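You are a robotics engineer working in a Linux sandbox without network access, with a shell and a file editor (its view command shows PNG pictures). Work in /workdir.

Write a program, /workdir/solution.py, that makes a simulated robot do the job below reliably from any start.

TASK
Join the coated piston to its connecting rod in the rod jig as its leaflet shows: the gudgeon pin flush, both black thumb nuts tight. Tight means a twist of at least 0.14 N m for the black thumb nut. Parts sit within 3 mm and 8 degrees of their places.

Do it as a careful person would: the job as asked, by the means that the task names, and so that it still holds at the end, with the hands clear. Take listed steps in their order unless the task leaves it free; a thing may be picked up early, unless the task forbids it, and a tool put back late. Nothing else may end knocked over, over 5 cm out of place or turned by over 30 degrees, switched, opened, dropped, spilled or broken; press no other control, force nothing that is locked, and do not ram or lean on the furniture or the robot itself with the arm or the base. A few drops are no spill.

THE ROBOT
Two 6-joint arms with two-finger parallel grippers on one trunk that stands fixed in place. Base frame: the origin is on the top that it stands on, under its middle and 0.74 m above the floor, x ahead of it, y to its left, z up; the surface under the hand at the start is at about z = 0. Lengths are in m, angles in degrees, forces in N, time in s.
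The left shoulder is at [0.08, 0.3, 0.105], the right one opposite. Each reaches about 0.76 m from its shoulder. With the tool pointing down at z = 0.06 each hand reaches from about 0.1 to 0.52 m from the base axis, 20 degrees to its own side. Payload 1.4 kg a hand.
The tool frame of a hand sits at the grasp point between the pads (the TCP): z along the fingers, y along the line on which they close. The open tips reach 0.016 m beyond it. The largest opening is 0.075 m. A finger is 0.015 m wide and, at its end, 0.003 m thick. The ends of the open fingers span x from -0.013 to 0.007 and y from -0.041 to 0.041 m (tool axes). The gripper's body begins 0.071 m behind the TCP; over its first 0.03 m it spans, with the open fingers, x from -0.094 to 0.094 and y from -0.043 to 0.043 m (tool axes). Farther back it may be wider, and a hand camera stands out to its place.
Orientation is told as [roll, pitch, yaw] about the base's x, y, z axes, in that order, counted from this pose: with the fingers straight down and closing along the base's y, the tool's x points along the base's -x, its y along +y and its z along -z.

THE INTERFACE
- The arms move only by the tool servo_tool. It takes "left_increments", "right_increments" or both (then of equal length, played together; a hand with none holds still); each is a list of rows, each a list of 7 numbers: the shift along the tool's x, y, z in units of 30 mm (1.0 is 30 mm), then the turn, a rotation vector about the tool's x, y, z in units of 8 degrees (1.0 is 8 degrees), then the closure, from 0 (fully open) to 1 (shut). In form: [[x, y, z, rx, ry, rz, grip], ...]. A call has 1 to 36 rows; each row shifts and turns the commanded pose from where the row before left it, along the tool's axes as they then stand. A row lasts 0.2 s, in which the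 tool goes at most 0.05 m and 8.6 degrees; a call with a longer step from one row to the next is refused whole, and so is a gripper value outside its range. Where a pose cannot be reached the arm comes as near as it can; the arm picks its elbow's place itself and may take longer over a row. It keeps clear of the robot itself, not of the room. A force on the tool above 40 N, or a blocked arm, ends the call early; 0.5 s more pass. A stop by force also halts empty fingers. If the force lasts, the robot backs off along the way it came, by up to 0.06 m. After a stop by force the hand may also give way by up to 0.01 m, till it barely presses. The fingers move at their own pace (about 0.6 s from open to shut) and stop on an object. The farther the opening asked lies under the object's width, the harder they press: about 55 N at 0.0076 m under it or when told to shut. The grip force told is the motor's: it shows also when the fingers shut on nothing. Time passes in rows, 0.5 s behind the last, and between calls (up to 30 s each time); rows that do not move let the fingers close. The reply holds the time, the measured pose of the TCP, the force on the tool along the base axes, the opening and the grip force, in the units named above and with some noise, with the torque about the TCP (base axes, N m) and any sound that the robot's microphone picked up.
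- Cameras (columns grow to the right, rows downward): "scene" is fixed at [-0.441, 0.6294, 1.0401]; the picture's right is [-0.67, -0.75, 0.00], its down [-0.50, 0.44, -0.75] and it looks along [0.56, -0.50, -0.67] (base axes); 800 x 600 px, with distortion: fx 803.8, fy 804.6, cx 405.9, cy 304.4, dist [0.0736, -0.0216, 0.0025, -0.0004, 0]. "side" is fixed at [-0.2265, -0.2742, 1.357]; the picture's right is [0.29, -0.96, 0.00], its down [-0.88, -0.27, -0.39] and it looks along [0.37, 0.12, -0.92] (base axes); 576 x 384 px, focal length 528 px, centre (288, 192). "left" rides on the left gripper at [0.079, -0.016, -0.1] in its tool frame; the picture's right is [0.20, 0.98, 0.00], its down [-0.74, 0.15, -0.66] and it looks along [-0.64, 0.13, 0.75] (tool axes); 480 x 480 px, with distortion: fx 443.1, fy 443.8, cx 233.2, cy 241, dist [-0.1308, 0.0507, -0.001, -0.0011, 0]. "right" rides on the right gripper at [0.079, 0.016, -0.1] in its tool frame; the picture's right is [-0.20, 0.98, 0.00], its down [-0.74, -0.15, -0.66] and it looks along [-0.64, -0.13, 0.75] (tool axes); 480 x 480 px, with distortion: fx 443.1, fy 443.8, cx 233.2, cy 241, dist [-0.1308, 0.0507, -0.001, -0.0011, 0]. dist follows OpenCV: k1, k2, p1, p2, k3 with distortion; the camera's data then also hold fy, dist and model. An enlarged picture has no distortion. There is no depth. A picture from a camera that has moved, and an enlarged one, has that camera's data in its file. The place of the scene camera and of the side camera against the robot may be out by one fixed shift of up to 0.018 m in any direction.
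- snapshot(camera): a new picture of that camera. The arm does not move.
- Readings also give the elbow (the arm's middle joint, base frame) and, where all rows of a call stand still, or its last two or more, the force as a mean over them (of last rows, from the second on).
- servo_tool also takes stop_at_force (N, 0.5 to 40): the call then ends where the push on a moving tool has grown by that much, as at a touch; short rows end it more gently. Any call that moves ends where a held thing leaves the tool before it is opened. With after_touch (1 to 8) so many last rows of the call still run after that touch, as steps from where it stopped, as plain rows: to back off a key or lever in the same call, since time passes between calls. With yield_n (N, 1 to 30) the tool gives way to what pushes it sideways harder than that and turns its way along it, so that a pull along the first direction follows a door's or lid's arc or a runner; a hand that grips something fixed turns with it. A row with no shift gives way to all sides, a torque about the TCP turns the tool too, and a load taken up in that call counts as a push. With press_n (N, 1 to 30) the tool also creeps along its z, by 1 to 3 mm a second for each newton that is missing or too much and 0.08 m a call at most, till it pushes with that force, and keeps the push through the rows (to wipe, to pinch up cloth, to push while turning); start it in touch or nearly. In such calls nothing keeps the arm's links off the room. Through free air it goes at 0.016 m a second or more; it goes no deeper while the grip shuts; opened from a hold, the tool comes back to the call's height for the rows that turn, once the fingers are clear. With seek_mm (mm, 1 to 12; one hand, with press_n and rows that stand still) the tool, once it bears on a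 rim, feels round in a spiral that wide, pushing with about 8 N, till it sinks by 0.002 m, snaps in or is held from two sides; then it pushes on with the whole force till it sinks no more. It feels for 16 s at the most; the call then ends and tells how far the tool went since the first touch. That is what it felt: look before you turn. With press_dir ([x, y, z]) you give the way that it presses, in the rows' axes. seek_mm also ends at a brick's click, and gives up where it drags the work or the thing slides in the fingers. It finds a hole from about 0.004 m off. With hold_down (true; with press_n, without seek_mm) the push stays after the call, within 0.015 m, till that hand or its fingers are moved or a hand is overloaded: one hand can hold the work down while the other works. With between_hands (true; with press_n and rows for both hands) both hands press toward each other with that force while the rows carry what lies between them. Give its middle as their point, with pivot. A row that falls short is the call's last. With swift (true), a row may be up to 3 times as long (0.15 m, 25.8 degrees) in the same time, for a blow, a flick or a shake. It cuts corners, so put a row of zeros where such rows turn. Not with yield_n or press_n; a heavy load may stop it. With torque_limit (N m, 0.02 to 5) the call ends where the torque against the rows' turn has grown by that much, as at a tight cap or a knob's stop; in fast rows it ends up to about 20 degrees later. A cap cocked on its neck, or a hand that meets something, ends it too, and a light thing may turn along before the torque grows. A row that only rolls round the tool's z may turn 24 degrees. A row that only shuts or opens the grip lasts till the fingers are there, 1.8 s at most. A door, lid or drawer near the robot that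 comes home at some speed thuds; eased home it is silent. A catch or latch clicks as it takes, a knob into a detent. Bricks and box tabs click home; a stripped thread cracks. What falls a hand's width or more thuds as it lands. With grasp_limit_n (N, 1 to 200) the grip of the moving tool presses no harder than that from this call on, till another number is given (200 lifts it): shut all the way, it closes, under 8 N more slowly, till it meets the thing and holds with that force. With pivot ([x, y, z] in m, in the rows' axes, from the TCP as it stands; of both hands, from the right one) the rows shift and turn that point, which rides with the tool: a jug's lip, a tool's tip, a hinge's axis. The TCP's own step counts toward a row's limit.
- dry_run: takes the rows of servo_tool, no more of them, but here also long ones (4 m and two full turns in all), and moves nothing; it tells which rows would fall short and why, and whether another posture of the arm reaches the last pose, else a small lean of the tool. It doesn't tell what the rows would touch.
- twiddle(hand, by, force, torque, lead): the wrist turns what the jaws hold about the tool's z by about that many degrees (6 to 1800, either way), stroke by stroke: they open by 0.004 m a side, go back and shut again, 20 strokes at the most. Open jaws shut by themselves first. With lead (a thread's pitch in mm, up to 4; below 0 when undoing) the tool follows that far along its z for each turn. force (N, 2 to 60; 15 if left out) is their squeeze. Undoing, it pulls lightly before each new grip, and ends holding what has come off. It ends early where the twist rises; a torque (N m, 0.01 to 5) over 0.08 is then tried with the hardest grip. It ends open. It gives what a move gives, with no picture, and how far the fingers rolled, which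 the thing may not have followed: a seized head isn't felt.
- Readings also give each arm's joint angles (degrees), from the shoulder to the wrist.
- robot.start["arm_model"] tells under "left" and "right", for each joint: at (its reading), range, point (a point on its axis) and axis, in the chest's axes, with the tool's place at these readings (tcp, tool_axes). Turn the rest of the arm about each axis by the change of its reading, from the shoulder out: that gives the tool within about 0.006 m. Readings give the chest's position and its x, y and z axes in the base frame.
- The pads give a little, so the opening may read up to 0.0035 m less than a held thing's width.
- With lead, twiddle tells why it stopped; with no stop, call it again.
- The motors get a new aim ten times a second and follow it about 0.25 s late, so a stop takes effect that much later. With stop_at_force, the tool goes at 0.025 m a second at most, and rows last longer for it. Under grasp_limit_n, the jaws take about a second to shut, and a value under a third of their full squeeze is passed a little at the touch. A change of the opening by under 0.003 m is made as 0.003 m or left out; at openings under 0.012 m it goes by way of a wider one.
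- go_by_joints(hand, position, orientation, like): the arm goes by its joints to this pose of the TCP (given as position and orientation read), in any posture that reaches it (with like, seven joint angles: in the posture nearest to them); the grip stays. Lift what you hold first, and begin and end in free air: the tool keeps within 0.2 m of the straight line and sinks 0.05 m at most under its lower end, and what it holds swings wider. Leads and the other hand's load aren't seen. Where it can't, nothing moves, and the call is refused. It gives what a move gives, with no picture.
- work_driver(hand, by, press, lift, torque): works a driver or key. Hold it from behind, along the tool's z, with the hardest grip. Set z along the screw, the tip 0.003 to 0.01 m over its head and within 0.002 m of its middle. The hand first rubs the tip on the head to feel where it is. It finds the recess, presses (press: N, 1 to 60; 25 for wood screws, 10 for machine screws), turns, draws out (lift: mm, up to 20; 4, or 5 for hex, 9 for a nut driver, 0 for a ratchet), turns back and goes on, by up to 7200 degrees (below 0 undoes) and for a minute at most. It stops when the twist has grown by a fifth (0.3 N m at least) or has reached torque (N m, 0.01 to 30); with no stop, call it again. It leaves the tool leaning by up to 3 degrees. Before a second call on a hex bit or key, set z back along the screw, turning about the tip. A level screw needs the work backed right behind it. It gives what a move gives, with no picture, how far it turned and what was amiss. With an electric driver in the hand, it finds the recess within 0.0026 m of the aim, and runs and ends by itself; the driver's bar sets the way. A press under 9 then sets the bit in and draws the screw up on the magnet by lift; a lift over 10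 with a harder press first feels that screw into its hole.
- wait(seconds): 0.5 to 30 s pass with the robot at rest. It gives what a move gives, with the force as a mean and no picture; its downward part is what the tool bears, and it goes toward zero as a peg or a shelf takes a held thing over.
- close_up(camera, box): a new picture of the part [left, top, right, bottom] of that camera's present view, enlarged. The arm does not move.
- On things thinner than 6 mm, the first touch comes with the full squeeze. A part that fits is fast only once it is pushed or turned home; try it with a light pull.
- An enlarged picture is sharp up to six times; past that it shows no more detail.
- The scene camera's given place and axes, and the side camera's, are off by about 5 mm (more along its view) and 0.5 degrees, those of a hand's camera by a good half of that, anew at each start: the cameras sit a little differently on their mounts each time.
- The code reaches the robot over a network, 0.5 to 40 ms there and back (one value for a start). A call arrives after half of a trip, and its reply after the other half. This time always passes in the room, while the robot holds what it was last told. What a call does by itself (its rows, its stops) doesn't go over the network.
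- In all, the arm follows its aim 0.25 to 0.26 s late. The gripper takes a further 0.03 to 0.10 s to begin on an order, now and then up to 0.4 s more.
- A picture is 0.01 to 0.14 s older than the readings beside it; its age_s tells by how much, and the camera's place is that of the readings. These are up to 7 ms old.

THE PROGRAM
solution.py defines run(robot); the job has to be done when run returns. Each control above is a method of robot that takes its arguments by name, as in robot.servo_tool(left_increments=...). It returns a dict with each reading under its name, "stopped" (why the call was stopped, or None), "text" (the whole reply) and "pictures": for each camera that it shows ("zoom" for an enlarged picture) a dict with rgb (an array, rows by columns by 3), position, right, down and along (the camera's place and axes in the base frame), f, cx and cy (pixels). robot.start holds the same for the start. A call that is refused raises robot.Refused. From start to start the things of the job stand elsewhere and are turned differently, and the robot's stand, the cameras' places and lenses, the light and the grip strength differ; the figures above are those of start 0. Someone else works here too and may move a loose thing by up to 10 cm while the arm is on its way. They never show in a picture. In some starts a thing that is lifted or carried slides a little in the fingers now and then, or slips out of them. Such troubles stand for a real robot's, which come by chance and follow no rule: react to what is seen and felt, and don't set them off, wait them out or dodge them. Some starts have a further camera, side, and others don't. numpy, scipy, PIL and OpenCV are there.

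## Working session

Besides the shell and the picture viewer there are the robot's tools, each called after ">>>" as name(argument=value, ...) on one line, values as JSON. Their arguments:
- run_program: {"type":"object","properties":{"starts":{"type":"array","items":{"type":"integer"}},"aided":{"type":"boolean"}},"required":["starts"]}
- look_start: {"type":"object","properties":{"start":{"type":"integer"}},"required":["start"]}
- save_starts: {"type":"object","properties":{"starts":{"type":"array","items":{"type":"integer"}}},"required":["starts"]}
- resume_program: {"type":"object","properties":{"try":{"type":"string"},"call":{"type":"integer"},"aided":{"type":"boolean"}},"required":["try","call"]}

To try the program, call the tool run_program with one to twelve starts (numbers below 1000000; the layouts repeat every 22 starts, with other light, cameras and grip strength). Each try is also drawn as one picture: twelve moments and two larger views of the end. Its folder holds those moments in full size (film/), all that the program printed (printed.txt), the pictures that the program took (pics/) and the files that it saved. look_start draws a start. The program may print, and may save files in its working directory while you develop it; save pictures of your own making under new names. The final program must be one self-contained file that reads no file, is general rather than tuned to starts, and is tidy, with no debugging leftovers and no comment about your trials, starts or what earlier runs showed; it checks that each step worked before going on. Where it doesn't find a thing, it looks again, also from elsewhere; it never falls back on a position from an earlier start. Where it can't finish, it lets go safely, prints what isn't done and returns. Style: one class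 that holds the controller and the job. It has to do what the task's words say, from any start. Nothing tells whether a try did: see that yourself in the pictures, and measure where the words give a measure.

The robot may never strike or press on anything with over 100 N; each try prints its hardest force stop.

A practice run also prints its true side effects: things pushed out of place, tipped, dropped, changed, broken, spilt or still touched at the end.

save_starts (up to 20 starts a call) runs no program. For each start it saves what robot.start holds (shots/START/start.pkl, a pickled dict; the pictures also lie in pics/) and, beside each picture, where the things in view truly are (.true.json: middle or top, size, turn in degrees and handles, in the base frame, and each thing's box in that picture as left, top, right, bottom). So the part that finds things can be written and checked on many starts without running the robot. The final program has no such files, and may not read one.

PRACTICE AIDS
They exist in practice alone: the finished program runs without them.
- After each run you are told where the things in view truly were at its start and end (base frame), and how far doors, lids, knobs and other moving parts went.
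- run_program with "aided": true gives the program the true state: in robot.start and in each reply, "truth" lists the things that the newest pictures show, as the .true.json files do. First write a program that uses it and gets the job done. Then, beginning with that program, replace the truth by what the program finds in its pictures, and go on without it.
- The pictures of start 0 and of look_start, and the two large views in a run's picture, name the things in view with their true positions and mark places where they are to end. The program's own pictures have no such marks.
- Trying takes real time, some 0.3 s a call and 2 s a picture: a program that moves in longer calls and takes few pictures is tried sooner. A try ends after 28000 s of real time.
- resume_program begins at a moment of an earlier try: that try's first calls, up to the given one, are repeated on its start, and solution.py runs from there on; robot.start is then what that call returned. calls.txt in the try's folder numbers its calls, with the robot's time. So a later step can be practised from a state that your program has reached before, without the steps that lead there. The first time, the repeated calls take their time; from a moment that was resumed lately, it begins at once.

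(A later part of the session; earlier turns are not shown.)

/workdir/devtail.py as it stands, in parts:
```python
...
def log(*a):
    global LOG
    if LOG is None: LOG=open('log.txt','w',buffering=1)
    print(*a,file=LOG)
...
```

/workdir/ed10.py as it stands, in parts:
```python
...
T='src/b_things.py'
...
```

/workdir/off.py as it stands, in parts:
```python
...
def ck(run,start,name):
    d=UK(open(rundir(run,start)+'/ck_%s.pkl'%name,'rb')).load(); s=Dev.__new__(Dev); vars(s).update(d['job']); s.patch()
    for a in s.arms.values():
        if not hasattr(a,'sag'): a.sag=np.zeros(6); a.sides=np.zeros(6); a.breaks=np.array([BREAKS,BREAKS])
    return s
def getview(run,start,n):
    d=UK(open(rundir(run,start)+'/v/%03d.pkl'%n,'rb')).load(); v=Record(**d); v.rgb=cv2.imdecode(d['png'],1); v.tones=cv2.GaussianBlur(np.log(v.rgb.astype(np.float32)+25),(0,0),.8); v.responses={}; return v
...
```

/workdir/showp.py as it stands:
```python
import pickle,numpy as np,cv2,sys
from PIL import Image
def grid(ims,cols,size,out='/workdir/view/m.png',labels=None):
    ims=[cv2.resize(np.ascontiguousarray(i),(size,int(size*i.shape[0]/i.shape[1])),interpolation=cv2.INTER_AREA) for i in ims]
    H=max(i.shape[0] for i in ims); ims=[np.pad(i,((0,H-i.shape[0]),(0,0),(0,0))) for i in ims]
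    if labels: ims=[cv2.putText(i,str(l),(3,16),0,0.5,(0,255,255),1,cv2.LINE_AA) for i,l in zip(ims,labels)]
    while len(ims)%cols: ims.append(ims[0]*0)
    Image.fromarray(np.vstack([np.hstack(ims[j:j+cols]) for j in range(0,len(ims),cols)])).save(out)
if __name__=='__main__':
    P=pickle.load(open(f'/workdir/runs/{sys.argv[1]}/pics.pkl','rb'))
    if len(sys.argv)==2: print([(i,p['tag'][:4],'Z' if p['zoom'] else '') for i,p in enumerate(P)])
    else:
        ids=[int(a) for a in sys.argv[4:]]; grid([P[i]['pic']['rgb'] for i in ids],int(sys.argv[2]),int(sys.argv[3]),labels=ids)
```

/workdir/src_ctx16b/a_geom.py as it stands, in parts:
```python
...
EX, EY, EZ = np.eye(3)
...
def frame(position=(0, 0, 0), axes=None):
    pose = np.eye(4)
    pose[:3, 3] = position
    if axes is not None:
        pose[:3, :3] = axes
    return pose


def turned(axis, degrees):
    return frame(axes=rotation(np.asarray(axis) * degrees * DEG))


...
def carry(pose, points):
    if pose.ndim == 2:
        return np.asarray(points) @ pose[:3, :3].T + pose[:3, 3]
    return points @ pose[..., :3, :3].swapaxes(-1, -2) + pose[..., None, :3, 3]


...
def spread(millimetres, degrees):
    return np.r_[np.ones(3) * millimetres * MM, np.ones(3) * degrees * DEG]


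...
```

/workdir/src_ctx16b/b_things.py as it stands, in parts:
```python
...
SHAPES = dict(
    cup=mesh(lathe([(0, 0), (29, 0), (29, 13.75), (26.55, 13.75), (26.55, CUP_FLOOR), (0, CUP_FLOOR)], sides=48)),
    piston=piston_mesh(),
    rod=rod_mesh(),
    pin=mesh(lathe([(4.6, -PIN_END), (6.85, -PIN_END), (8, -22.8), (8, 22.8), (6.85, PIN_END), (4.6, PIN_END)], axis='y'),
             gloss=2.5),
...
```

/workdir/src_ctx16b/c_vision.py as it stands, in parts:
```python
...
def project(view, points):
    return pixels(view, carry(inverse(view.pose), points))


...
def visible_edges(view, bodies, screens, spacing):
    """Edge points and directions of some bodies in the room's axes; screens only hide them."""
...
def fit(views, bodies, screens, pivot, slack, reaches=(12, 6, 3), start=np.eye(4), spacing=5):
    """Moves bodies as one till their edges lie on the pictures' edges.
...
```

>>> run_program(starts=[13554,18673,312982,321669,250132,251020,428114,463221,297756,788455,106175,457894])

```text
start 13554: the program ran to its end; ended at 2320 s after 1515 calls; force stops 0; side effects: none; picture: runs/048_start13554/film.png
truly, at the start (base frame, m): 
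truly, at the end (base frame, m): crown guard middle [0.345, -0.21, 0.016], turned -108.0 degrees; coated piston middle [0.345, -0.21, 0.034], turned -1.0 degrees; connecting rod middle [0.345, -0.21, 0.086], turned 180.0 degrees; gudgeon pin middle [0.345, -0.21, 0.04], turned -1.0 degrees; bearing shell middle [0.346, -0.209, 0.103], turned 0.0 degrees; shell keeper middle [0.346, -0.21, 0.112], turned 180.0 degrees; bearing shell middle [0.346, -0.21, 0.123], turned 180.0 degrees; rod cap middle [0.346, -0.21, 0.125], turned -180.0 degrees; black thumb nut middle [0.374, -0.21, 0.139], turned 149.0 degrees; black thumb nut middle [0.318, -0.209, 0.14], turned -12.0 degrees; wide bright piston middle [0.245, 0.28, 0.023], turned -65.0 degrees; narrow bright piston middle [0.327, 0.28, 0.02], turned -130.0 degrees; wide bright piston middle [0.327, 0.185, 0.023], turned 10.0 degrees; narrow bright piston middle [0.245, 0.185, 0.02], turned -20.0 degrees; ribbed parts rest middle [0.265, -0.41, 0.005], turned -90.0 degrees; marking pallet middle [0.345, 0.46, 0.045], turned -90.0 degrees
At the near nut: the nut is not in the hand.
The piston is on its rod: the pin is flush and both nuts are tight.
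cpu 353

start 18673: the program ran to its end; ended at 2109 s after 1349 calls; force stops 0; side effects: none; picture: runs/048_start18673/film.png
truly, at the start (base frame, m): 
truly, at the end (base frame, m): crown guard middle [0.295, -0.06, 0.016], turned -111.0 degrees; coated piston middle [0.295, -0.06, 0.034], turned 180.0 degrees; connecting rod middle [0.295, -0.06, 0.086], turned 179.0 degrees; gudgeon pin middle [0.295, -0.06, 0.04], turned 0.0 degrees; bearing shell middle [0.296, -0.06, 0.103], turned 179.0 degrees; shell keeper middle [0.296, -0.061, 0.112], turned 179.0 degrees; bearing shell middle [0.296, -0.06, 0.123], turned 179.0 degrees; rod cap middle [0.295, -0.06, 0.125], turned -1.0 degrees; black thumb nut middle [0.268, -0.06, 0.14], turned 81.0 degrees; black thumb nut middle [0.324, -0.06, 0.139], turned -34.0 degrees; wide bright piston middle [0.277, 0.335, 0.023], turned 10.0 degrees; steel piston pin middle [0.346, -0.53, 0.167], turned 0.0 degrees; steel piston pin middle [0.272, -0.53, 0.167], turned 0.0 degrees; narrow bright piston middle [0.195, 0.335, 0.02], turned -20.0 degrees; narrow bright piston middle [0.277, 0.43, 0.02], turned -130.0 degrees; ribbed parts rest middle [0.215, -0.26, 0.005], turned -90.0 degrees
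At the journal: the hand was held up on its way to the spool.
The piston is on its rod: the pin is flush and both nuts are tight.
cpu 313

start 312982: the program ran to its end; ended at 1982 s after 1299 calls; force stops 0; side effects: none; picture: runs/048_start312982/film.png
truly, at the start (base frame, m): 
truly, at the end (base frame, m): crown guard middle [0.295, -0.06, 0.016], turned -155.0 degrees; coated piston middle [0.295, -0.06, 0.034], turned 0.0 degrees; connecting rod middle [0.295, -0.06, 0.086], turned -180.0 degrees; gudgeon pin middle [0.295, -0.06, 0.04], turned 0.0 degrees; bearing shell middle [0.294, -0.06, 0.103], turned 0.0 degrees; shell keeper middle [0.294, -0.061, 0.112], turned -180.0 degrees; bearing shell middle [0.294, -0.06, 0.123], turned 180.0 degrees; rod cap middle [0.293, -0.06, 0.125], turned 180.0 degrees; black thumb nut middle [0.322, -0.06, 0.14], turned -70.0 degrees; black thumb nut middle [0.266, -0.06, 0.139], turned 131.0 degrees; wide bright piston middle [0.277, 0.335, 0.023], turned 10.0 degrees; steel piston pin middle [0.346, -0.53, 0.167], turned 0.0 degrees; steel piston pin middle [0.272, -0.53, 0.167], turned 0.0 degrees; narrow bright piston middle [0.195, 0.335, 0.02], turned -20.0 degrees; narrow bright piston middle [0.277, 0.43, 0.02], turned -130.0 degrees; grey pin tray middle [0.29, -0.55, 0.143], turned 0.0 degrees
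The piston is on its rod: the pin is flush and both nuts are tight.
cpu 318

start 321669: the program ran to its end; ended at 2160 s after 1380 calls; force stops 0; side effects: none; picture: runs/048_start321669/film.png
truly, at the start (base frame, m): 
truly, at the end (base frame, m): crown guard middle [0.295, -0.06, 0.016], turned -53.0 degrees; coated piston middle [0.296, -0.06, 0.034], turned 180.0 degrees; connecting rod middle [0.295, -0.06, 0.086], turned 179.0 degrees; gudgeon pin middle [0.295, -0.06, 0.04], turned 180.0 degrees; bearing shell middle [0.294, -0.061, 0.103], turned -1.0 degrees; shell keeper middle [0.294, -0.061, 0.112], turned 179.0 degrees; bearing shell middle [0.294, -0.061, 0.123], turned 179.0 degrees; rod cap middle [0.293, -0.06, 0.125], turned 180.0 degrees; black thumb nut middle [0.322, -0.06, 0.14], turned 73.0 degrees; black thumb nut middle [0.266, -0.06, 0.139], turned -97.0 degrees; wide bright piston middle [0.277, 0.335, 0.023], turned 10.0 degrees; steel piston pin middle [0.346, -0.53, 0.167], turned 0.0 degrees; steel piston pin middle [0.272, -0.53, 0.167], turned 0.0 degrees; narrow bright piston middle [0.195, 0.335, 0.02], turned -20.0 degrees; ribbed parts rest middle [0.215, -0.26, 0.005], turned -90.0 degrees; grey pin tray middle [0.29, -0.55, 0.143], turned 0.0 degrees
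At the piston: the piston is not in the hand.
The piston is on its rod: the pin is flush and both nuts are tight.
cpu 331

start 250132: the program ran to its end; ended at 2213 s after 1471 calls; force stops 0; side effects: none; picture: runs/048_start250132/film.png
truly, at the start (base frame, m): 
truly, at the end (base frame, m): crown guard middle [0.345, -0.11, 0.015], turned -20.0 degrees; coated piston middle [0.345, -0.11, 0.033], turned 180.0 degrees; connecting rod middle [0.346, -0.11, 0.086], turned -180.0 degrees; gudgeon pin middle [0.345, -0.11, 0.04], turned 180.0 degrees; bearing shell middle [0.346, -0.11, 0.103], turned -180.0 degrees; shell keeper middle [0.346, -0.111, 0.112], turned 0.0 degrees; bearing shell middle [0.346, -0.111, 0.123], turned 180.0 degrees; rod cap middle [0.345, -0.111, 0.125], turned 0.0 degrees; black thumb nut middle [0.318, -0.11, 0.14], turned -5.0 degrees; black thumb nut middle [0.374, -0.11, 0.139], turned -103.0 degrees; wide bright piston middle [0.327, 0.285, 0.023], turned 10.0 degrees; narrow bright piston middle [0.245, 0.285, 0.02], turned -20.0 degrees; narrow bright piston middle [0.327, 0.38, 0.02], turned -130.0 degrees; wide bright piston middle [0.245, 0.38, 0.023], turned -65.0 degrees; ribbed parts rest middle [0.265, -0.31, 0.005], turned -90.0 degrees; mask plate middle [0.457, 0.322, 0.013], turned -90.0 degrees
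The piston is on its rod: the pin is flush and both nuts are tight.
cpu 383

start 251020: the program ran to its end; ended at 2162 s after 1432 calls; force stops 0; side effects: none; picture: runs/048_start251020/film.png
truly, at the start (base frame, m): 
truly, at the end (base frame, m): crown guard middle [0.345, -0.11, 0.016], turned 78.0 degrees; coated piston middle [0.345, -0.11, 0.034], turned 180.0 degrees; connecting rod middle [0.345, -0.109, 0.086], turned 180.0 degrees; gudgeon pin middle [0.345, -0.11, 0.04], turned 180.0 degrees; bearing shell middle [0.346, -0.11, 0.103], turned 180.0 degrees; shell keeper middle [0.346, -0.11, 0.112], turned 180.0 degrees; bearing shell middle [0.346, -0.109, 0.123], turned 0.0 degrees; rod cap middle [0.346, -0.11, 0.125], turned 180.0 degrees; black thumb nut middle [0.318, -0.109, 0.14], turned -179.0 degrees; black thumb nut middle [0.374, -0.109, 0.139], turned 73.0 degrees; wide bright piston middle [0.327, 0.285, 0.023], turned 10.0 degrees; narrow bright piston middle [0.245, 0.285, 0.02], turned -20.0 degrees; narrow bright piston middle [0.327, 0.38, 0.02], turned -130.0 degrees; wide bright piston middle [0.245, 0.38, 0.023], turned -65.0 degrees; ribbed parts rest middle [0.271, -0.338, 0.005], turned -87.0 degrees; steel piston pin middle [0.322, -0.58, 0.167], turned 0.0 degrees
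The piston is on its rod: the pin is flush and both nuts are tight.
cpu 336

start 428114: the program ran to its end; ended at 2367 s after 1657 calls; force stops 0; side effects: none; picture: runs/048_start428114/film.png
truly, at the start (base frame, m): 
truly, at the end (base frame, m): crown guard middle [0.345, -0.21, 0.016], turned -44.0 degrees; coated piston middle [0.345, -0.21, 0.034], turned -1.0 degrees; connecting rod middle [0.346, -0.21, 0.086], turned -180.0 degrees; gudgeon pin middle [0.345, -0.21, 0.04], turned 0.0 degrees; bearing shell middle [0.346, -0.21, 0.103], turned 0.0 degrees; shell keeper middle [0.346, -0.21, 0.112], turned 0.0 degrees; bearing shell middle [0.346, -0.21, 0.123], turned -180.0 degrees; rod cap middle [0.346, -0.209, 0.125], turned -179.0 degrees; black thumb nut middle [0.318, -0.21, 0.14], turned 100.0 degrees; black thumb nut middle [0.374, -0.209, 0.139], turned 72.0 degrees; wide bright piston middle [0.245, 0.28, 0.023], turned -65.0 degrees; narrow bright piston middle [0.327, 0.28, 0.02], turned -130.0 degrees; wide bright piston middle [0.327, 0.185, 0.023], turned 10.0 degrees; narrow bright piston middle [0.245, 0.185, 0.02], turned -20.0 degrees; ribbed parts rest middle [0.26, -0.421, 0.005], turned -93.0 degrees; marking pallet middle [0.345, 0.46, 0.045], turned -90.0 degrees
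At the cup: the cup is not where it was.
The piston is on its rod: the pin is flush and both nuts are tight.
cpu 341

start 463221: the program ran to its end; ended at 3171 s after 2044 calls; force stops 0; side effects: none; picture: runs/048_start463221/film.png
truly, at the start (base frame, m): 
truly, at the end (base frame, m): crown guard middle [0.295, -0.06, 0.016], turned 106.0 degrees; coated piston middle [0.295, -0.06, 0.034], turned -1.0 degrees; connecting rod middle [0.295, -0.06, 0.086], turned -179.0 degrees; gudgeon pin middle [0.295, -0.06, 0.04], turned 0.0 degrees; bearing shell middle [0.296, -0.06, 0.103], turned 1.0 degrees; shell keeper middle [0.296, -0.06, 0.112], turned 1.0 degrees; bearing shell middle [0.296, -0.06, 0.123], turned -179.0 degrees; rod cap middle [0.296, -0.06, 0.125], turned -179.0 degrees; black thumb nut middle [0.268, -0.06, 0.14], turned 178.0 degrees; black thumb nut middle [0.324, -0.06, 0.139], turned 5.0 degrees; wide bright piston middle [0.277, 0.335, 0.023], turned 10.0 degrees; steel piston pin middle [0.272, -0.53, 0.167], turned 0.0 degrees; steel piston pin middle [0.346, -0.53, 0.167], turned 0.0 degrees; narrow bright piston middle [0.195, 0.335, 0.02], turned -20.0 degrees; narrow bright piston middle [0.277, 0.43, 0.02], turned -130.0 degrees; ribbed parts rest middle [0.215, -0.26, 0.005], turned -90.0 degrees
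At the piston: the piston does not sit right.
At the piston: the right hand found no way.
At the piston: the piston did not stay where it was put.
At the piston: a piston was not found.
At the piston: a piston was not found.
At the piston: a piston was not found.
At the gudgeon pin: the gudgeon pin has jammed.
The piston is on its rod: the pin is flush and both nuts are tight.
cpu 489

start 297756: the program ran to its end; ended at 2308 s after 1484 calls; force stops 0; side effects: none; picture: runs/048_start297756/film.png
truly, at the start (base frame, m): 
truly, at the end (base frame, m): crown guard middle [0.295, -0.06, 0.015], turned -180.0 degrees; coated piston middle [0.295, -0.06, 0.033], turned -180.0 degrees; connecting rod middle [0.295, -0.06, 0.086], turned 180.0 degrees; gudgeon pin middle [0.295, -0.059, 0.04], turned 180.0 degrees; bearing shell middle [0.296, -0.06, 0.103], turned 0.0 degrees; shell keeper middle [0.296, -0.06, 0.112], turned 180.0 degrees; bearing shell middle [0.296, -0.06, 0.123], turned 180.0 degrees; rod cap middle [0.295, -0.059, 0.125], turned 180.0 degrees; black thumb nut middle [0.324, -0.06, 0.139], turned -33.0 degrees; black thumb nut middle [0.268, -0.06, 0.14], turned -75.0 degrees; wide bright piston middle [0.277, 0.335, 0.023], turned 10.0 degrees; steel piston pin middle [0.272, -0.53, 0.167], turned 0.0 degrees; steel piston pin middle [0.346, -0.53, 0.167], turned 0.0 degrees; narrow bright piston middle [0.195, 0.335, 0.02], turned -20.0 degrees; ribbed parts rest middle [0.218, -0.243, 0.005], turned -90.0 degrees; grey pin tray middle [0.29, -0.55, 0.143], turned 0.0 degrees
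At the gudgeon pin: the pin is not in the hand.
The piston is on its rod: the pin is flush and both nuts are tight.
cpu 375

start 788455: the program ran to its end; ended at 2073 s after 1378 calls; force stops 0; side effects: none; picture: runs/048_start788455/film.png
truly, at the start (base frame, m): 
truly, at the end (base frame, m): crown guard middle [0.295, -0.11, 0.016], turned -119.0 degrees; coated piston middle [0.295, -0.11, 0.034], turned 180.0 degrees; connecting rod middle [0.295, -0.11, 0.086], turned -180.0 degrees; gudgeon pin middle [0.295, -0.11, 0.04], turned 180.0 degrees; bearing shell middle [0.296, -0.111, 0.103], turned -180.0 degrees; shell keeper middle [0.296, -0.111, 0.112], turned 0.0 degrees; bearing shell middle [0.296, -0.111, 0.123], turned 180.0 degrees; rod cap middle [0.295, -0.11, 0.125], turned 180.0 degrees; black thumb nut middle [0.324, -0.11, 0.139], turned 175.0 degrees; black thumb nut middle [0.268, -0.111, 0.14], turned 122.0 degrees; wide bright piston middle [0.277, 0.285, 0.023], turned 10.0 degrees; narrow bright piston middle [0.277, 0.38, 0.02], turned -130.0 degrees; narrow bright piston middle [0.195, 0.285, 0.02], turned -20.0 degrees; mask plate middle [0.407, 0.322, 0.013], turned -90.0 degrees; ribbed parts rest middle [0.215, -0.31, 0.005], turned -90.0 degrees; wide bright piston middle [0.195, 0.38, 0.023], turned -65.0 degrees
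The piston is on its rod: the pin is flush and both nuts are tight.
cpu 320

start 106175: the program ran to its end; ended at 2350 s after 1504 calls; force stops 0; side effects: none; picture: runs/048_start106175/film.png
truly, at the start (base frame, m): 
truly, at the end (base frame, m): crown guard middle [0.345, -0.11, 0.016], turned 131.0 degrees; coated piston middle [0.345, -0.111, 0.034], turned 179.0 degrees; connecting rod middle [0.345, -0.111, 0.086], turned 180.0 degrees; gudgeon pin middle [0.345, -0.111, 0.04], turned -1.0 degrees; bearing shell middle [0.345, -0.111, 0.103], turned 180.0 degrees; shell keeper middle [0.345, -0.111, 0.113], turned 0.0 degrees; bearing shell middle [0.344, -0.111, 0.123], turned -180.0 degrees; rod cap middle [0.345, -0.111, 0.125], turned -1.0 degrees; black thumb nut middle [0.372, -0.11, 0.14], turned 159.0 degrees; black thumb nut middle [0.316, -0.11, 0.139], turned -145.0 degrees; wide bright piston middle [0.327, 0.285, 0.023], turned 10.0 degrees; narrow bright piston middle [0.245, 0.285, 0.02], turned -20.0 degrees; wide bright piston middle [0.245, 0.38, 0.023], turned -65.0 degrees; narrow bright piston middle [0.327, 0.38, 0.02], turned -130.0 degrees; ribbed parts rest middle [0.265, -0.31, 0.005], turned -90.0 degrees; steel piston pin middle [0.322, -0.58, 0.167], turned 0.0 degrees
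At the gudgeon pin: the pin is not in the hand.
The piston is on its rod: the pin is flush and both nuts are tight.
cpu 360

start 457894: the program ran to its end; ended at 2480 s after 1767 calls; force stops 0; side effects: none; picture: runs/048_start457894/film.png
truly, at the start (base frame, m): 
truly, at the end (base frame, m): crown guard middle [0.295, -0.06, 0.016], turned -176.0 degrees; coated piston middle [0.295, -0.06, 0.034], turned 0.0 degrees; connecting rod middle [0.296, -0.06, 0.086], turned 0.0 degrees; gudgeon pin middle [0.295, -0.061, 0.04], turned -1.0 degrees; bearing shell middle [0.296, -0.06, 0.103], turned 0.0 degrees; shell keeper middle [0.296, -0.061, 0.112], turned 180.0 degrees; bearing shell middle [0.296, -0.061, 0.123], turned 179.0 degrees; rod cap middle [0.296, -0.06, 0.125], turned 179.0 degrees; black thumb nut middle [0.324, -0.06, 0.139], turned -38.0 degrees; black thumb nut middle [0.268, -0.06, 0.14], turned -134.0 degrees; wide bright piston middle [0.277, 0.335, 0.023], turned 10.0 degrees; steel piston pin middle [0.272, -0.53, 0.167], turned 0.0 degrees; steel piston pin middle [0.346, -0.53, 0.167], turned 0.0 degrees; narrow bright piston middle [0.195, 0.335, 0.02], turned -20.0 degrees; narrow bright piston middle [0.277, 0.43, 0.02], turned -130.0 degrees; grey pin tray middle [0.29, -0.55, 0.143], turned 0.0 degrees
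At the rod: the rod has slid in the fingers.
At the gudgeon pin: the pin does not lie as it seemed to.
The piston is on its rod: the pin is flush and both nuts are tight.
cpu 408
```

```bash
cd /workdir; L=runs/048_start463221/log.txt; a=$(grep -n "PICK piston" $L | head -1 | cut -d: -f1); b=$(grep -n "STEP piston" $L | head -1 | cut -d: -f1); echo $a $b; sed -n "${a},${b}p" $L | grep -v "settle True" | cut -c1-170 | head -150
```

```text
66 258
PICK piston piston left 18.9 at [209.08 207.22   0.13] tilts [19, 20] tcp [-3.85  1.27 45.44] z [ 0.32 -0.11 -0.94] x [-0.89  0.29 -0.34] way [0. 0. 1.] cpu 44
  grip left 61.5 -> 61.9 0.2
  #64 l   pis 59/948 4.7
  #65 l   pis 62/955 0.8
  #66 l   pis 65/906 0.7
  grip left 0.0 -> 51.1 50.5
  #67 l   jig 66/86 4.3 pis 70/864 0.5
  #68 l [-4.92 -1.70 96.37 | 0.19  0.47 -0.92]  jig 75/369 5.3 pis 61/876 0.1
  bearings #69 r True  jig 61/648 7.2 
 watcher True az -93 el 23 d 307
  #70 l [-5.26 -1.64 96.19 | 0.20  0.50 -0.94]  jig 76/328 0.1 cup 70/111 1.0 pis 62/878 0.0
  #71 r [-5.83 -1.50 96.40 | 0.26  0.36 -0.92]  jig 59/406 0.2 pis 64/555 3.5
  #72 l [ 0.01  0.41 96.84 |-0.02  0.19 -0.13]  jig 76/307 0.1 cup 69/114 0.6 pis 61/881 0.1
  #73 r [ 0.28  0.34 96.50 |-0.03  0.17 -0.17]  jig 59/417 0.1 pis 65/533 1.1
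  #74 l [-2.49  0.66 63.62 | 0.31  0.41  0.40]  jig 75/445 2.9 cup 63/83 1.8 pis 54/657 0.2
  #75 r [-2.23  0.67 63.31 | 0.50  0.37  0.41]  jig 63/631 0.2 cup 72/62 2.9 pis 67/615 1.3
  #76 l [-0.63 -0.19 31.81 | 0.13  0.19  0.51]  jig 69/800 2.0 cup 66/77 1.3 pis 57/446 0.3
  #77 r [-0.18 -0.22 31.49 | 0.15  0.13  0.54]  jig 67/989 0.1 cup 69/292 0.8 pis 69/640 0.7
  #78 l [-1.86  0.79 19.41 | 0.01  0.17  0.34]  jig 68/926 1.4 cup 69/66 0.5 pis 64/366 0.1
  #79 r [-2.06  0.76 19.49 |-0.02  0.23  0.32]  jig 64/1113 0.4 cup 71/196 0.8 pis 69/648 0.3
  #80 l [ 0.05 -0.60 17.26 |-0.20 -0.16  0.43]  jig 68/964 0.6 cup 70/74 1.1 pis 62/323 0.2
  #81 r [ 0.10 -0.63 17.30 |-0.28 -0.14  0.49]  jig 69/1078 0.3 cup 72/183 0.1 pis 70/636 0.1
  bearings #82 r True  jig 63/624 3.7 
 watcher True az -91 el 29 d 301
  #83 l [ 0.36  0.04 17.14 |-0.23 -0.11  0.57]  jig 68/960 0.4 cup 70/71 0.7 pis 62/333 0.1
  #84 r [ 0.46 -0.02 17.08 |-0.30 -0.10  0.59]  jig 70/976 0.5 cup 73/183 0.1 pis 70/646 0.5
 thread cup 11.5
  #85 l [-0.46 -0.01 13.95 |-0.06  0.36  0.51]  jig 70/930 0.3 cup 71/67 0.3 pis 63/296 0.2
  #86 r [-0.41 -0.03 13.92 |-0.07  0.32  0.50]  jig 70/954 0.0 cup 72/182 0.2 pis 70/643 0.1
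  #87 l [ 0.92  0.59 12.88 | 0.34  0.16 -0.03]  jig 70/924 1.0 cup 70/69 0.3 pis 63/315 0.0
  #88 r [ 0.94  0.58 12.84 | 0.34  0.18 -0.14]  jig 70/962 0.1 cup 70/180 0.4 pis 69/656 0.1
  #89 l [ 0.22 -0.09 12.88 | 0.14  0.35 -0.21]  jig 70/913 0.4 cup 71/72 0.2 pis 63/299 0.0
  #90 r [ 0.25 -0.10 12.82 | 0.16  0.37 -0.26]  jig 69/956 0.0 cup 72/176 0.2 pis 69/654 0.1
  settle False 8 3.7 -> [-1.16  1.21 -2.90 | 0.15 -0.42 -0.06] F [1.2, -2.0, -2.1]
  #91 l [ 0.57 -1.58 12.30 |-0.23  0.40 -0.03]  jig 71/929 0.7 cup 71/77 1.8 pis 63/277 0.1
  #92 r [ 0.36 -1.38 12.54 |-0.19  0.32 -0.16]  jig 69/966 0.2 cup 79/173 1.3 pis 69/653 0.2
  #93 l [ 1.04  0.99 13.20 | 0.16  0.01  0.40]  jig 69/946 1.4 cup 72/61 0.9 pis 63/309 0.1
  #94 r [ 0.92  0.99 13.20 | 0.17  0.06  0.27]  jig 66/973 0.1 cup 72/177 0.7 pis 71/651 0.2
  #95 l [ 0.42 -0.16 13.25 |-0.09  0.21  0.15]  jig 70/957 0.2 cup 71/71 0.4 pis 60/295 0.1
  #96 r [ 0.46 -0.18 13.27 |-0.15  0.22  0.10]  jig 70/968 0.0 cup 72/175 0.1 pis 70/657 0.1
  settle False 8 4.2 -> [-0.38 -0.53  0.38 |-0.19 -0.72 -0.18] F [2.4, -3.3, -2.4]
  #97 l [-0.94  0.07  8.34 | 0.28  0.93 -0.05]  jig 72/926 1.2 cup 63/45 1.3 pis 61/270 0.2
  #98 r [-0.63  0.10  8.31 | 0.27  0.80 -0.16]  jig 69/941 0.0 cup 54/175 2.2 pis 67/604 0.2
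 through
  #99 l [ 0.22 -0.16  6.10 | 0.31  0.76 -0.02]  jig 72/935 0.2 cup 68/74 1.8 pis 58/265 0.1
  #100 r [-0.02 -0.19  6.13 | 0.37  0.71 -0.24]  jig 69/945 0.0 cup 66/176 1.9 pis 66/586 0.2
  #101 l [ 0.72 -0.08  2.25 | 0.62  0.80 -0.21]  jig 71/927 0.6 cup 69/68 0.6 pis 57/249 0.1
  #102 r [ 0.63 -0.12  2.26 | 0.66  0.72 -0.31]  jig 69/923 0.1 cup 72/163 0.4 pis 60/470 0.1
  grip left 57.5 -> 57.2 0.1
  #103 l   jig 72/944 2.2 cup 67/81 1.1 pis 57/336 5.3
  #104 r   jig 64/918 0.1 cup 71/173 0.3 pis* 48/752 2.8
  bearings #105 r True  jig 61/460 5.1 
 watcher True az -140 el 50 d 310
  bearings #106 l True  jig 67/652 3.3 
 watcher True az 126 el 57 d 295
  #107 l   jig 68/933 0.8 cup 77/193 0.7 pis 47/896 0.9
  #108 r   jig 64/958 1.2 cup 79/139 1.6 !pis* 38/691 0.5
TROUBLE the piston does not sit right
REGROUP piston
  bearings #109 r True  jig 57/797 1.9 AFTER jig 64/958 1.2 cup 79/139 1.6 !pis* 38/691 0.5
 watcher True az -130 el 58 d 252
  bearings #110 l True  jig 69/779 2.5 
 watcher True az 86 el 55 d 238
  #111 l   jig 72/857 0.4 cup 74/194 0.3 pis 54/916 0.7
  #112 r [ 0.58  0.15  0.05 |-0.07 -0.03 -9.75]  jig 56/949 0.4 cup 74/188 0.5 pis* 45/892 1.8
regrouped; missing []
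 open_up piston right 12.8 room 2.0 1s
PICK piston piston right 19.0 at [294.48 -65.95  11.2 ] tilts [20, 20] tcp [-3.85 -1.27 45.44] z [ 0.32  0.11 -0.94] x [-0.89 -0.29 -0.34] way [0. 0. 1.] cpu 73
  grip right 61.5 -> 60.8 0.0
  #113 r [-0.04  0.21  0.05 |-0.01 -0.03 -2.23]  jig 70/855 0.8 pis 58/301 4.5
  #114 r [ 0.08  0.22  0.06 |-0.06  0.03 -1.63]  jig 69/1014 0.7 pis 51/237 1.9
  #115 r [ 0.07  0.20  0.06 |-0.09  0.07 -1.54]  jig 66/930 0.6 pis 53/235 0.3
  grip right 0.0 -> 51.1 51.0
  #116 r [ 0.53  0.44 40.71 | 0.31  0.24 -2.23]  jig 70/675 1.3 pis 49/571 0.5
TROUBLE the right hand found no way
REGROUP piston
  #117 r   pis 57/893 0.8
  settle False 1 4.9 -> [-0.09 -0.73 -4.62 |-0.23 -0.01 -0.01] F [2.3, 3.2, 2.1]
  grip right 57.5 -> 58.0 0.2
  #118 r   !pis* 41/741 5.4
TROUBLE in regroup in empty_hands
    self.lay_down(hand)
    ~~~~~~~~~~~~~^^^^^^
  File "solution.py", line 2100, in lay_down
    return self.put_down(hand, poses[np.argmax(ratings)])
           ~~~~~~~~~~~~~^^^^^^^^^^^^^^^^^^^^^^^^^^^^^^^^^
  File "solution.py", line 2087, in put_down
    raise Trouble('the %s did not stay where it was put' % part.kind)
<run_path>.Trouble: the piston did not stay where it was put

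REGROUP piston
  ident piston False 0.5 #138 score 0.69 shown 1.00 colour 0.08 around 0.00 [204.21  66.63  -0.62]
regrouped; missing ['piston']
TROUBLE a piston was not found
REGROUP piston
regrouped; missing ['piston']
TROUBLE a piston was not found
REGROUP piston
  ident piston False 0.5 #174 score 0.58 shown 1.00 colour 0.07 around 0.00 [205.3   67.02  -1.09]
regrouped; missing ['piston']
GOOVER
  bearings #186 r True  jig 63/746 2.1 AFTER !pis* 41/741 5.4 jig 70/279 2.7 jig 65/234 2.3 jig 64/176 1.3 jig 66/353 2.9 jig 72/487 3.3 jig 64/45 5.0 jig 69/537 2.2 jig 
 watcher True az -76 el 52 d 278
  bearings #187 l True  jig 69/669 1.2 
 watcher True az 83 el 54 d 248
  #188 l   jig 69/887 0.4 cup 70/446 0.2
  #189 r   jig 67/795 0.7 cup 72/448 0.5
  #190 l   jig 70/875 0.1 cup 73/445 0.1
  #191 r   jig 67/821 0.0 cup 72/448 0.1
  #192 l   jig 70/879 0.0 cup 71/446 0.1
  #193 r   jig 67/821 0.0 cup 72/448 0.0
STEP cup True t 1024.6 
     cup         [ 0.39  0.26  0.21 | 0.00 -0.01 -0.08]
CHECKPOINT cup call 560 t 1024.6 cpu 138
TROUBLE a piston was not found
REGROUP piston
  ident piston True 0.5 #195 score 0.55 shown 1.00 colour 0.99 around 0.00 [206.88  67.2   -0.01]
regrouped; missing []
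 open_up piston right 11.8 room 2.0 1s
PICK piston piston right 17.3 at [206.8   67.12   0.19] tilts [20, 20] tcp [-3.85  1.27 45.44] z [ 0.32 -0.11 -0.94] x [-0.89  0.29 -0.34] way [0. 0. 1.] cpu 148
  grip right 61.5 -> 60.8 0.0
  #196 r   pis 66/889 4.8
  #197 r   pis 68/1019 1.5
  #198 r   pis 69/969 1.6
  grip right 0.0 -> 51.1 51.0
  #199 r   pis 69/965 1.2
  #200 r [-2.86 -0.46 97.12 |-0.01  0.14  0.44]  jig 67/278 1.0 pis 65/958 1.2
  bearings #201 l True  jig 65/661 3.6 
 watcher True az 72 el 13 d 278
  #202 r [-2.75 -0.36 97.44 | 0.02  0.06  0.49]  jig 68/257 0.0 cup 71/98 0.7 pis 65/960 0.1
  #203 l [-3.58  0.04 98.22 | 0.28 -0.34  0.80]  jig 66/285 0.4 pis* 77/625 1.4
  #204 r [-0.76 -0.09 98.13 | 0.05 -0.11  0.32]  jig 67/241 0.7 cup 70/97 0.7 pis 66/947 1.2
  #205 l [-0.64 -0.13 98.08 | 0.08 -0.16  0.33]  jig 66/289 0.2 pis 77/619 0.3
  #206 r [ 0.97 -0.49 67.33 |-0.00  0.16 -0.46]  jig 67/371 0.8 cup 58/64 1.9 pis 61/906 0.1
  #207 l [ 1.10 -0.56 67.10 |-0.09  0.14 -0.29]  jig 66/469 1.0 pis 70/566 0.4
  #208 r [-1.45  0.47 36.38 |-0.01  0.01  0.02]  jig 63/646 0.9 cup 64/97 1.4 pis 66/733 0.1
  #209 l [-1.33  0.34 36.20 |-0.11  0.02 -0.03]  jig 68/705 0.3 cup 63/280 1.4 pis 72/569 1.1
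  #210 r [ 0.32  0.40 20.66 | 0.02 -0.15 -0.19]  jig 62/840 0.6 cup 72/101 0.4 pis 65/631 0.1
  #211 l [ 0.36  0.34 20.73 |-0.03 -0.05 -0.21]  jig 69/995 0.4 cup 67/223 0.4 pis 71/639 0.4
  #212 r [-0.45 -0.15 16.63 |-0.42  0.73 -0.29]  jig 63/878 0.2 cup 72/104 0.4 pis 63/613 0.0
  #213 l [-0.46 -0.13 16.68 |-0.40  0.74 -0.29]  jig 70/999 0.0 cup 69/191 0.1 pis 72/633 0.4
  bearings #214 l True  jig 68/542 2.2 
 watcher True az 116 el 44 d 306
  #215 r [-0.31 -0.19 16.84 |-0.39  0.69 -0.36]  jig 63/877 0.0 cup 72/107 0.3 pis 65/616 0.0
  #216 l [-0.13 -0.13 16.76 |-0.26  0.64 -0.33]  jig 71/778 1.4 cup 75/183 0.8 pis 71/844 1.5
 thread cup 11.5
  #217 r [-0.05  0.30 13.14 | 0.11  0.56  0.39]  jig 63/949 0.1 cup 76/103 0.2 pis 64/598 0.0
  #218 l [-0.05  0.30 13.12 | 0.13  0.57  0.39]  jig 71/778 0.1 cup 77/187 0.2 pis 69/842 0.1
  #219 r [ 0.59 -0.47  8.80 |-0.46  0.78 -0.12]  jig 63/973 0.6 cup 73/104 0.2 pis 62/582 0.0
  #220 l [ 0.49 -0.39  8.88 |-0.48  0.84 -0.15]  jig 70/762 0.3 cup 74/191 0.5 pis 67/798 0.2
```

```bash
cd /workdir && python off.py 48 4 320 463221:102,103,104,107,108,111,112,116,117,118,138,195
```

```text
(no output)
```

View /workdir/view/m.png

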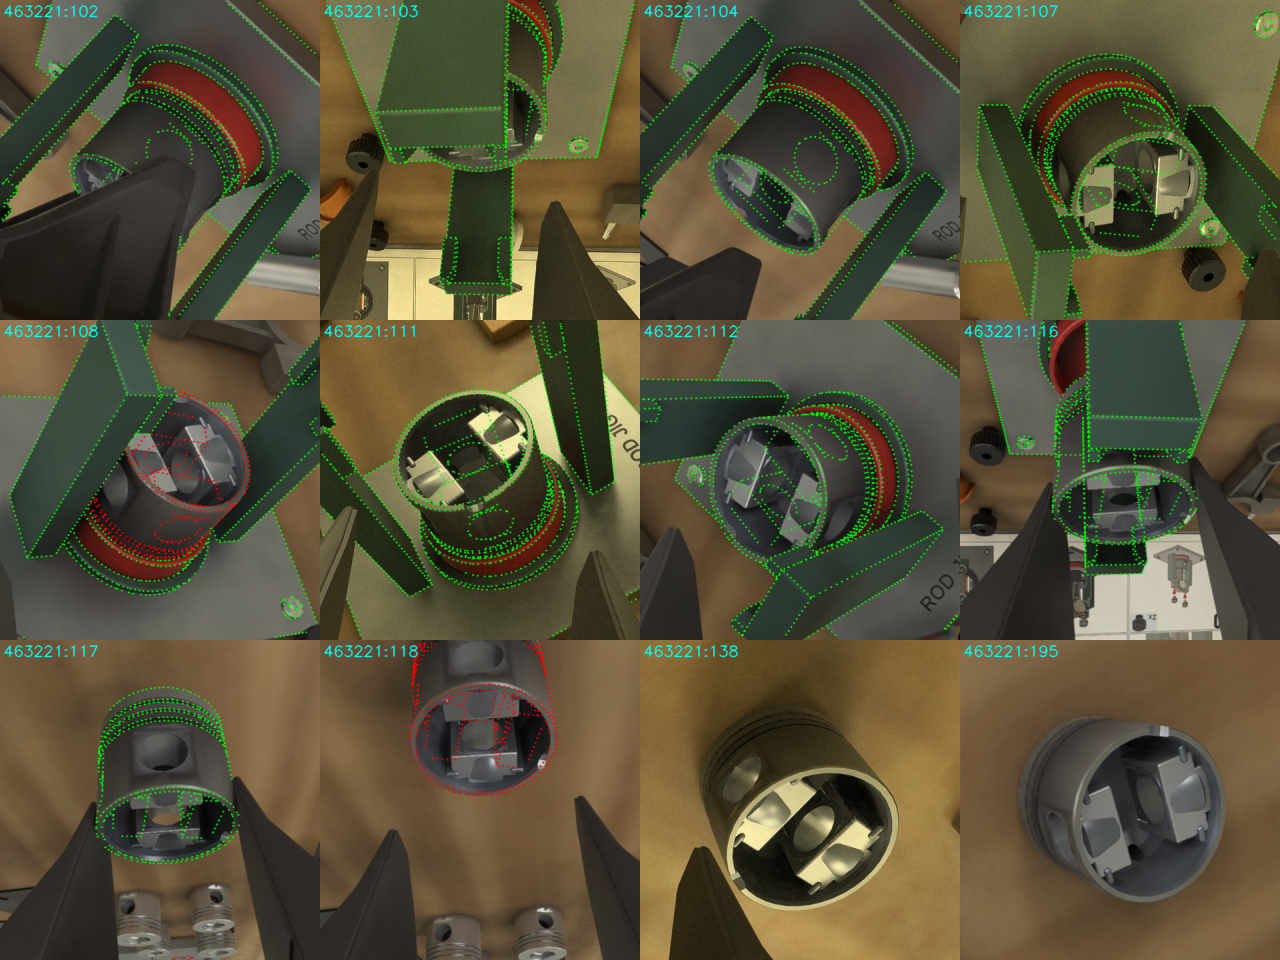

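```bash
cd /workdir && L=runs/048_start463221/log.txt; sed -n 1,22p $L | cut -c1-170; cat > t142.py <<'E'
from off import *
solution.LOG=open('/dev/null','w')
rows=[]
for d in sorted(glob.glob('runs/04[2-8]_start*')):
    if not os.path.exists(d+'/ck_survey.pkl'): continue
    run,start=int(d[5:8]),int(d.split('start')[1])
    j=ck(run,start,'survey')
    for c,w in j.wood.items(): rows.append((w[0]-w[1],run,start,c,w))
rows.sort(key=lambda r:r[0])
for r in rows[:8]+rows[-12:]+[r for r in rows if r[2]==463221]: print('%.2f'%r[0],*r[1:])
print(len(rows))
E
python t142.py
```

```text
  ident shell True 0.5 #9 score 0.78 shown 1.00 colour 1.00 around 0.46 [131.77 -67.58  20.4 ]
  ident shell True 0.5 #10 score 0.66 shown 0.83 colour 1.00 around 0.47 [ 406.93 -182.87   -0.55]
  ident nut True 0.5 #11 score 0.74 shown 1.00 colour 0.20 around 0.00 [ 356.99 -139.04   -0.95]
  ident cup True 0.5 #17 score 0.68 shown 0.96 colour 0.13 around 0.00 [127.2   44.9   -0.48]
  ident nut False 0.5 #18 score 0.20 shown 1.00 colour 0.44 around 0.34 [182.87 208.97 -13.95]
  ident rod True 0.5 #23 score 0.57 shown 0.97 colour 0.93 around 0.00 [352.92  46.75  10.48]
  ident spool True 0.5 #24 score 0.68 shown 0.76 colour 0.96 around 0.00 [437.09 -69.65  17.19]
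  ident pin True 0.5 #25 score 0.51 shown 0.93 colour 0.34 around 0.02 [219.77 -31.9   17.24]
  ident piston False 0.5 #27 score 0.65 shown 0.70 colour 0.99 around 0.00 [207.15 208.33  -1.46]
  ident piston False 0.5 #28 score 0.65 shown 0.70 colour 0.99 around 0.00 [207.05 208.65  -1.67]
  ident cap False 0.5 #29 score 0.26 shown 0.87 colour 0.99 around 0.57 [206.47 180.97  19.8 ]
  ident piston True 0.5 #31 score 0.71 shown 0.71 colour 0.99 around 0.00 [209.16 206.57   0.46]
  ident cap True 0.5 #33 score 0.62 shown 0.95 colour 0.59 around 0.01 [ 354.93 -259.61   -2.39]
  ident nut True 0.5 #34 score 0.71 shown 0.96 colour 0.79 around 0.05 [ 449.83 -160.57   -2.04]
missing [] ['furniture', 'leaflet', 'tray'] True
CHECKPOINT survey call 84 t 166.8 cpu 21
 open_up cup right 10.2 room 2.0 8s
PICK cup cup right 17.0 at [127.56  45.45   0.12] tilts [14, 15] tcp [-2.77  0.   22.34] z [ 0.26  0.   -0.97] x [-0.97  0.   -0.26] way [0. 0. 1.] cpu 33
  grip right 68.0 -> 68.0 0.0
  #35 r   cup 69/521 8.1
  settle True 1 2.8 -> [-0.77  0.13 -0.32 | 0.19 -0.65 -0.23] F [-1.3, -2.0, -1.4]
  #36 r   cup 70/512 3.6
0.30 45 1063 right [ 0.09 -0.22  4.51]
0.31 44 1054 right [ 0.07 -0.23  4.61]
0.33 44 1049 right [ 0.11 -0.21  4.71]
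0.35 43 1044 left [ 0.11 -0.23  4.82]
0.35 45 1066 side [ 0.11 -0.24  4.6 ]
0.36 47 599476 scene [ 0.14 -0.21  4.77]
0.37 44 1049 side [ 0.15 -0.22  4.69]
0.37 42 1038 left [ 0.13 -0.24  4.67]
0.59 45 1068 right [ 0.24 -0.36  4.78]
0.60 47 193671 right [ 0.25 -0.34  4.68]
0.60 48 251020 right [ 0.25 -0.35  4.79]
0.60 43 1042 left [ 0.25 -0.35  4.51]
0.60 48 251020 scene [ 0.25 -0.35  4.6 ]
0.60 48 457894 scene [ 0.24 -0.36  4.39]
0.60 47 193671 left [ 0.26 -0.34  4.61]
0.62 45 1068 left [ 0.25 -0.37  4.81]
0.63 42 1028 scene [ 0.28 -0.36  4.51]
0.66 42 21 left [ 0.29 -0.38  4.53]
0.66 43 21 left [ 0.29 -0.38  4.54]
0.69 42 1035 left [ 0.33 -0.37  4.71]
0.46 48 463221 left [ 0.08 -0.38  4.5 ]
0.48 48 463221 scene [ 0.19 -0.29  4.41]
0.53 48 463221 side [ 0.21 -0.32  4.58]
0.58 48 463221 right [ 0.22 -0.36  4.55]
246
```

```bash
cd /workdir && cat > t143.py <<'E'
from off import *
solution.LOG=open('/dev/null','w')
j=ck(48,463221,'survey')
p=[p for p in j.parts if p.kind=='piston'][0]
ims=[]
for n in (27,30,31,64,65,67):
    v=getview(48,463221,n); img=v.rgb.copy()
    P,A=visible_edges(v,[(p.shape,p.pose)],[],7)
    for u,w in project(v,P): cv2.circle(img,(int(u*16),int(w*16)),12,(0,255,0),-1,cv2.LINE_AA,4)
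    ims.append(img)
grid(ims,3,400)
E
python t143.py
```

```text
(no output)
```

View /workdir/view/m.png

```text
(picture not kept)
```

```bash
cd /workdir && cat > t144.py <<'E'
from off import *
import re
solution.LOG=open('/dev/null','w')
sh=SHAPES['piston']
out=[]
t0=time.time()
for d in sorted(glob.glob('runs/04[2-8]_start*')):
    if not os.path.exists(d+'/log.txt'): continue
    run,start=int(d[5:8]),int(d.split('start')[1])
    L=open(d+'/log.txt').read().split('\n')
    for i,l in enumerate(L):
        if l.startswith('PICK piston'):
            ns=[]
            for m in L[i+1:i+9]:
                if m.startswith('TROUBLE') or 'grip' in m and '0.0 ->' in m: break
                g=re.match(r'  #(\d+) ',m)
                if g and '!pis' not in m: ns.append(int(g[1]))
            for k,n in enumerate(ns[:2]):
                v=getview(run,start,n); T=[x for x in v.drawn if x[0]=='piston']
                if not T: continue
                pose=v.pose@T[-1][4]
                scr=[x for x in v.things if x[0] is not sh]
                mid=frame(carry(pose,sh.middle),pose[:3,:3])
                F=[fit([v],[(sh,pose@turned(EZ,y))],scr,mid,spread(1,(1,1,5)),(5,3),spacing=5) for y in range(0,180,10)]
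                s=np.array([f.score for f in F]); c=np.array([f.count for f in F])
                far=np.arange(2,17)
                b=far[np.argmax(s[far])]
                out.append((s[0]-s[b],run,start,n,k,s[0],s[b],b*10,c[0],c[b]))
out.sort()
print(len(out),time.time()-t0)
for o in out[:22]+out[len(out)//2:len(out)//2+2]: print('%.3f %d %d #%d k%d own %.2f other %.2f yaw %d counts %d %d'%o)
E
python t144.py
```

```text
182 79.6312141418457
-0.107 48 463221 #64 k0 own 0.59 other 0.69 yaw 100 counts 745 790
-0.098 48 463221 #114 k1 own 0.55 other 0.65 yaw 90 counts 189 170
-0.087 48 463221 #65 k1 own 0.61 other 0.70 yaw 100 counts 765 818
-0.005 48 463221 #113 k0 own 0.58 other 0.58 yaw 120 counts 246 242
0.045 48 457894 #59 k1 own 0.60 other 0.56 yaw 20 counts 740 696
0.047 48 13554 #63 k1 own 0.53 other 0.48 yaw 20 counts 797 792
0.050 48 321669 #67 k1 own 0.70 other 0.65 yaw 160 counts 760 708
0.051 45 1064 #57 k1 own 0.62 other 0.57 yaw 160 counts 736 687
0.057 48 457894 #58 k0 own 0.61 other 0.55 yaw 20 counts 754 711
0.058 43 21 #76 k1 own 0.62 other 0.56 yaw 20 counts 790 778
0.059 47 599476 #65 k1 own 0.58 other 0.52 yaw 20 counts 869 842
0.061 44 1050 #63 k1 own 0.57 other 0.51 yaw 20 counts 798 788
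0.062 43 42 #79 k1 own 0.68 other 0.61 yaw 160 counts 723 695
0.062 44 1054 #68 k1 own 0.64 other 0.57 yaw 160 counts 706 693
0.063 43 1048 #64 k0 own 0.64 other 0.58 yaw 160 counts 749 729
0.064 43 1045 #65 k0 own 0.56 other 0.49 yaw 20 counts 899 857
0.065 44 1057 #53 k0 own 0.55 other 0.49 yaw 20 counts 902 860
0.065 42 20 #67 k0 own 0.57 other 0.50 yaw 20 counts 895 864
0.065 48 18673 #54 k0 own 0.66 other 0.60 yaw 160 counts 788 750
0.065 45 1065 #67 k1 own 0.64 other 0.58 yaw 160 counts 777 732
0.065 42 20 #74 k1 own 0.60 other 0.54 yaw 20 counts 775 762
0.065 43 1044 #75 k1 own 0.65 other 0.59 yaw 160 counts 723 722
0.079 42 1034 #55 k1 own 0.59 other 0.51 yaw 160 counts 819 785
0.079 48 312982 #63 k1 own 0.59 other 0.51 yaw 20 counts 796 789
```

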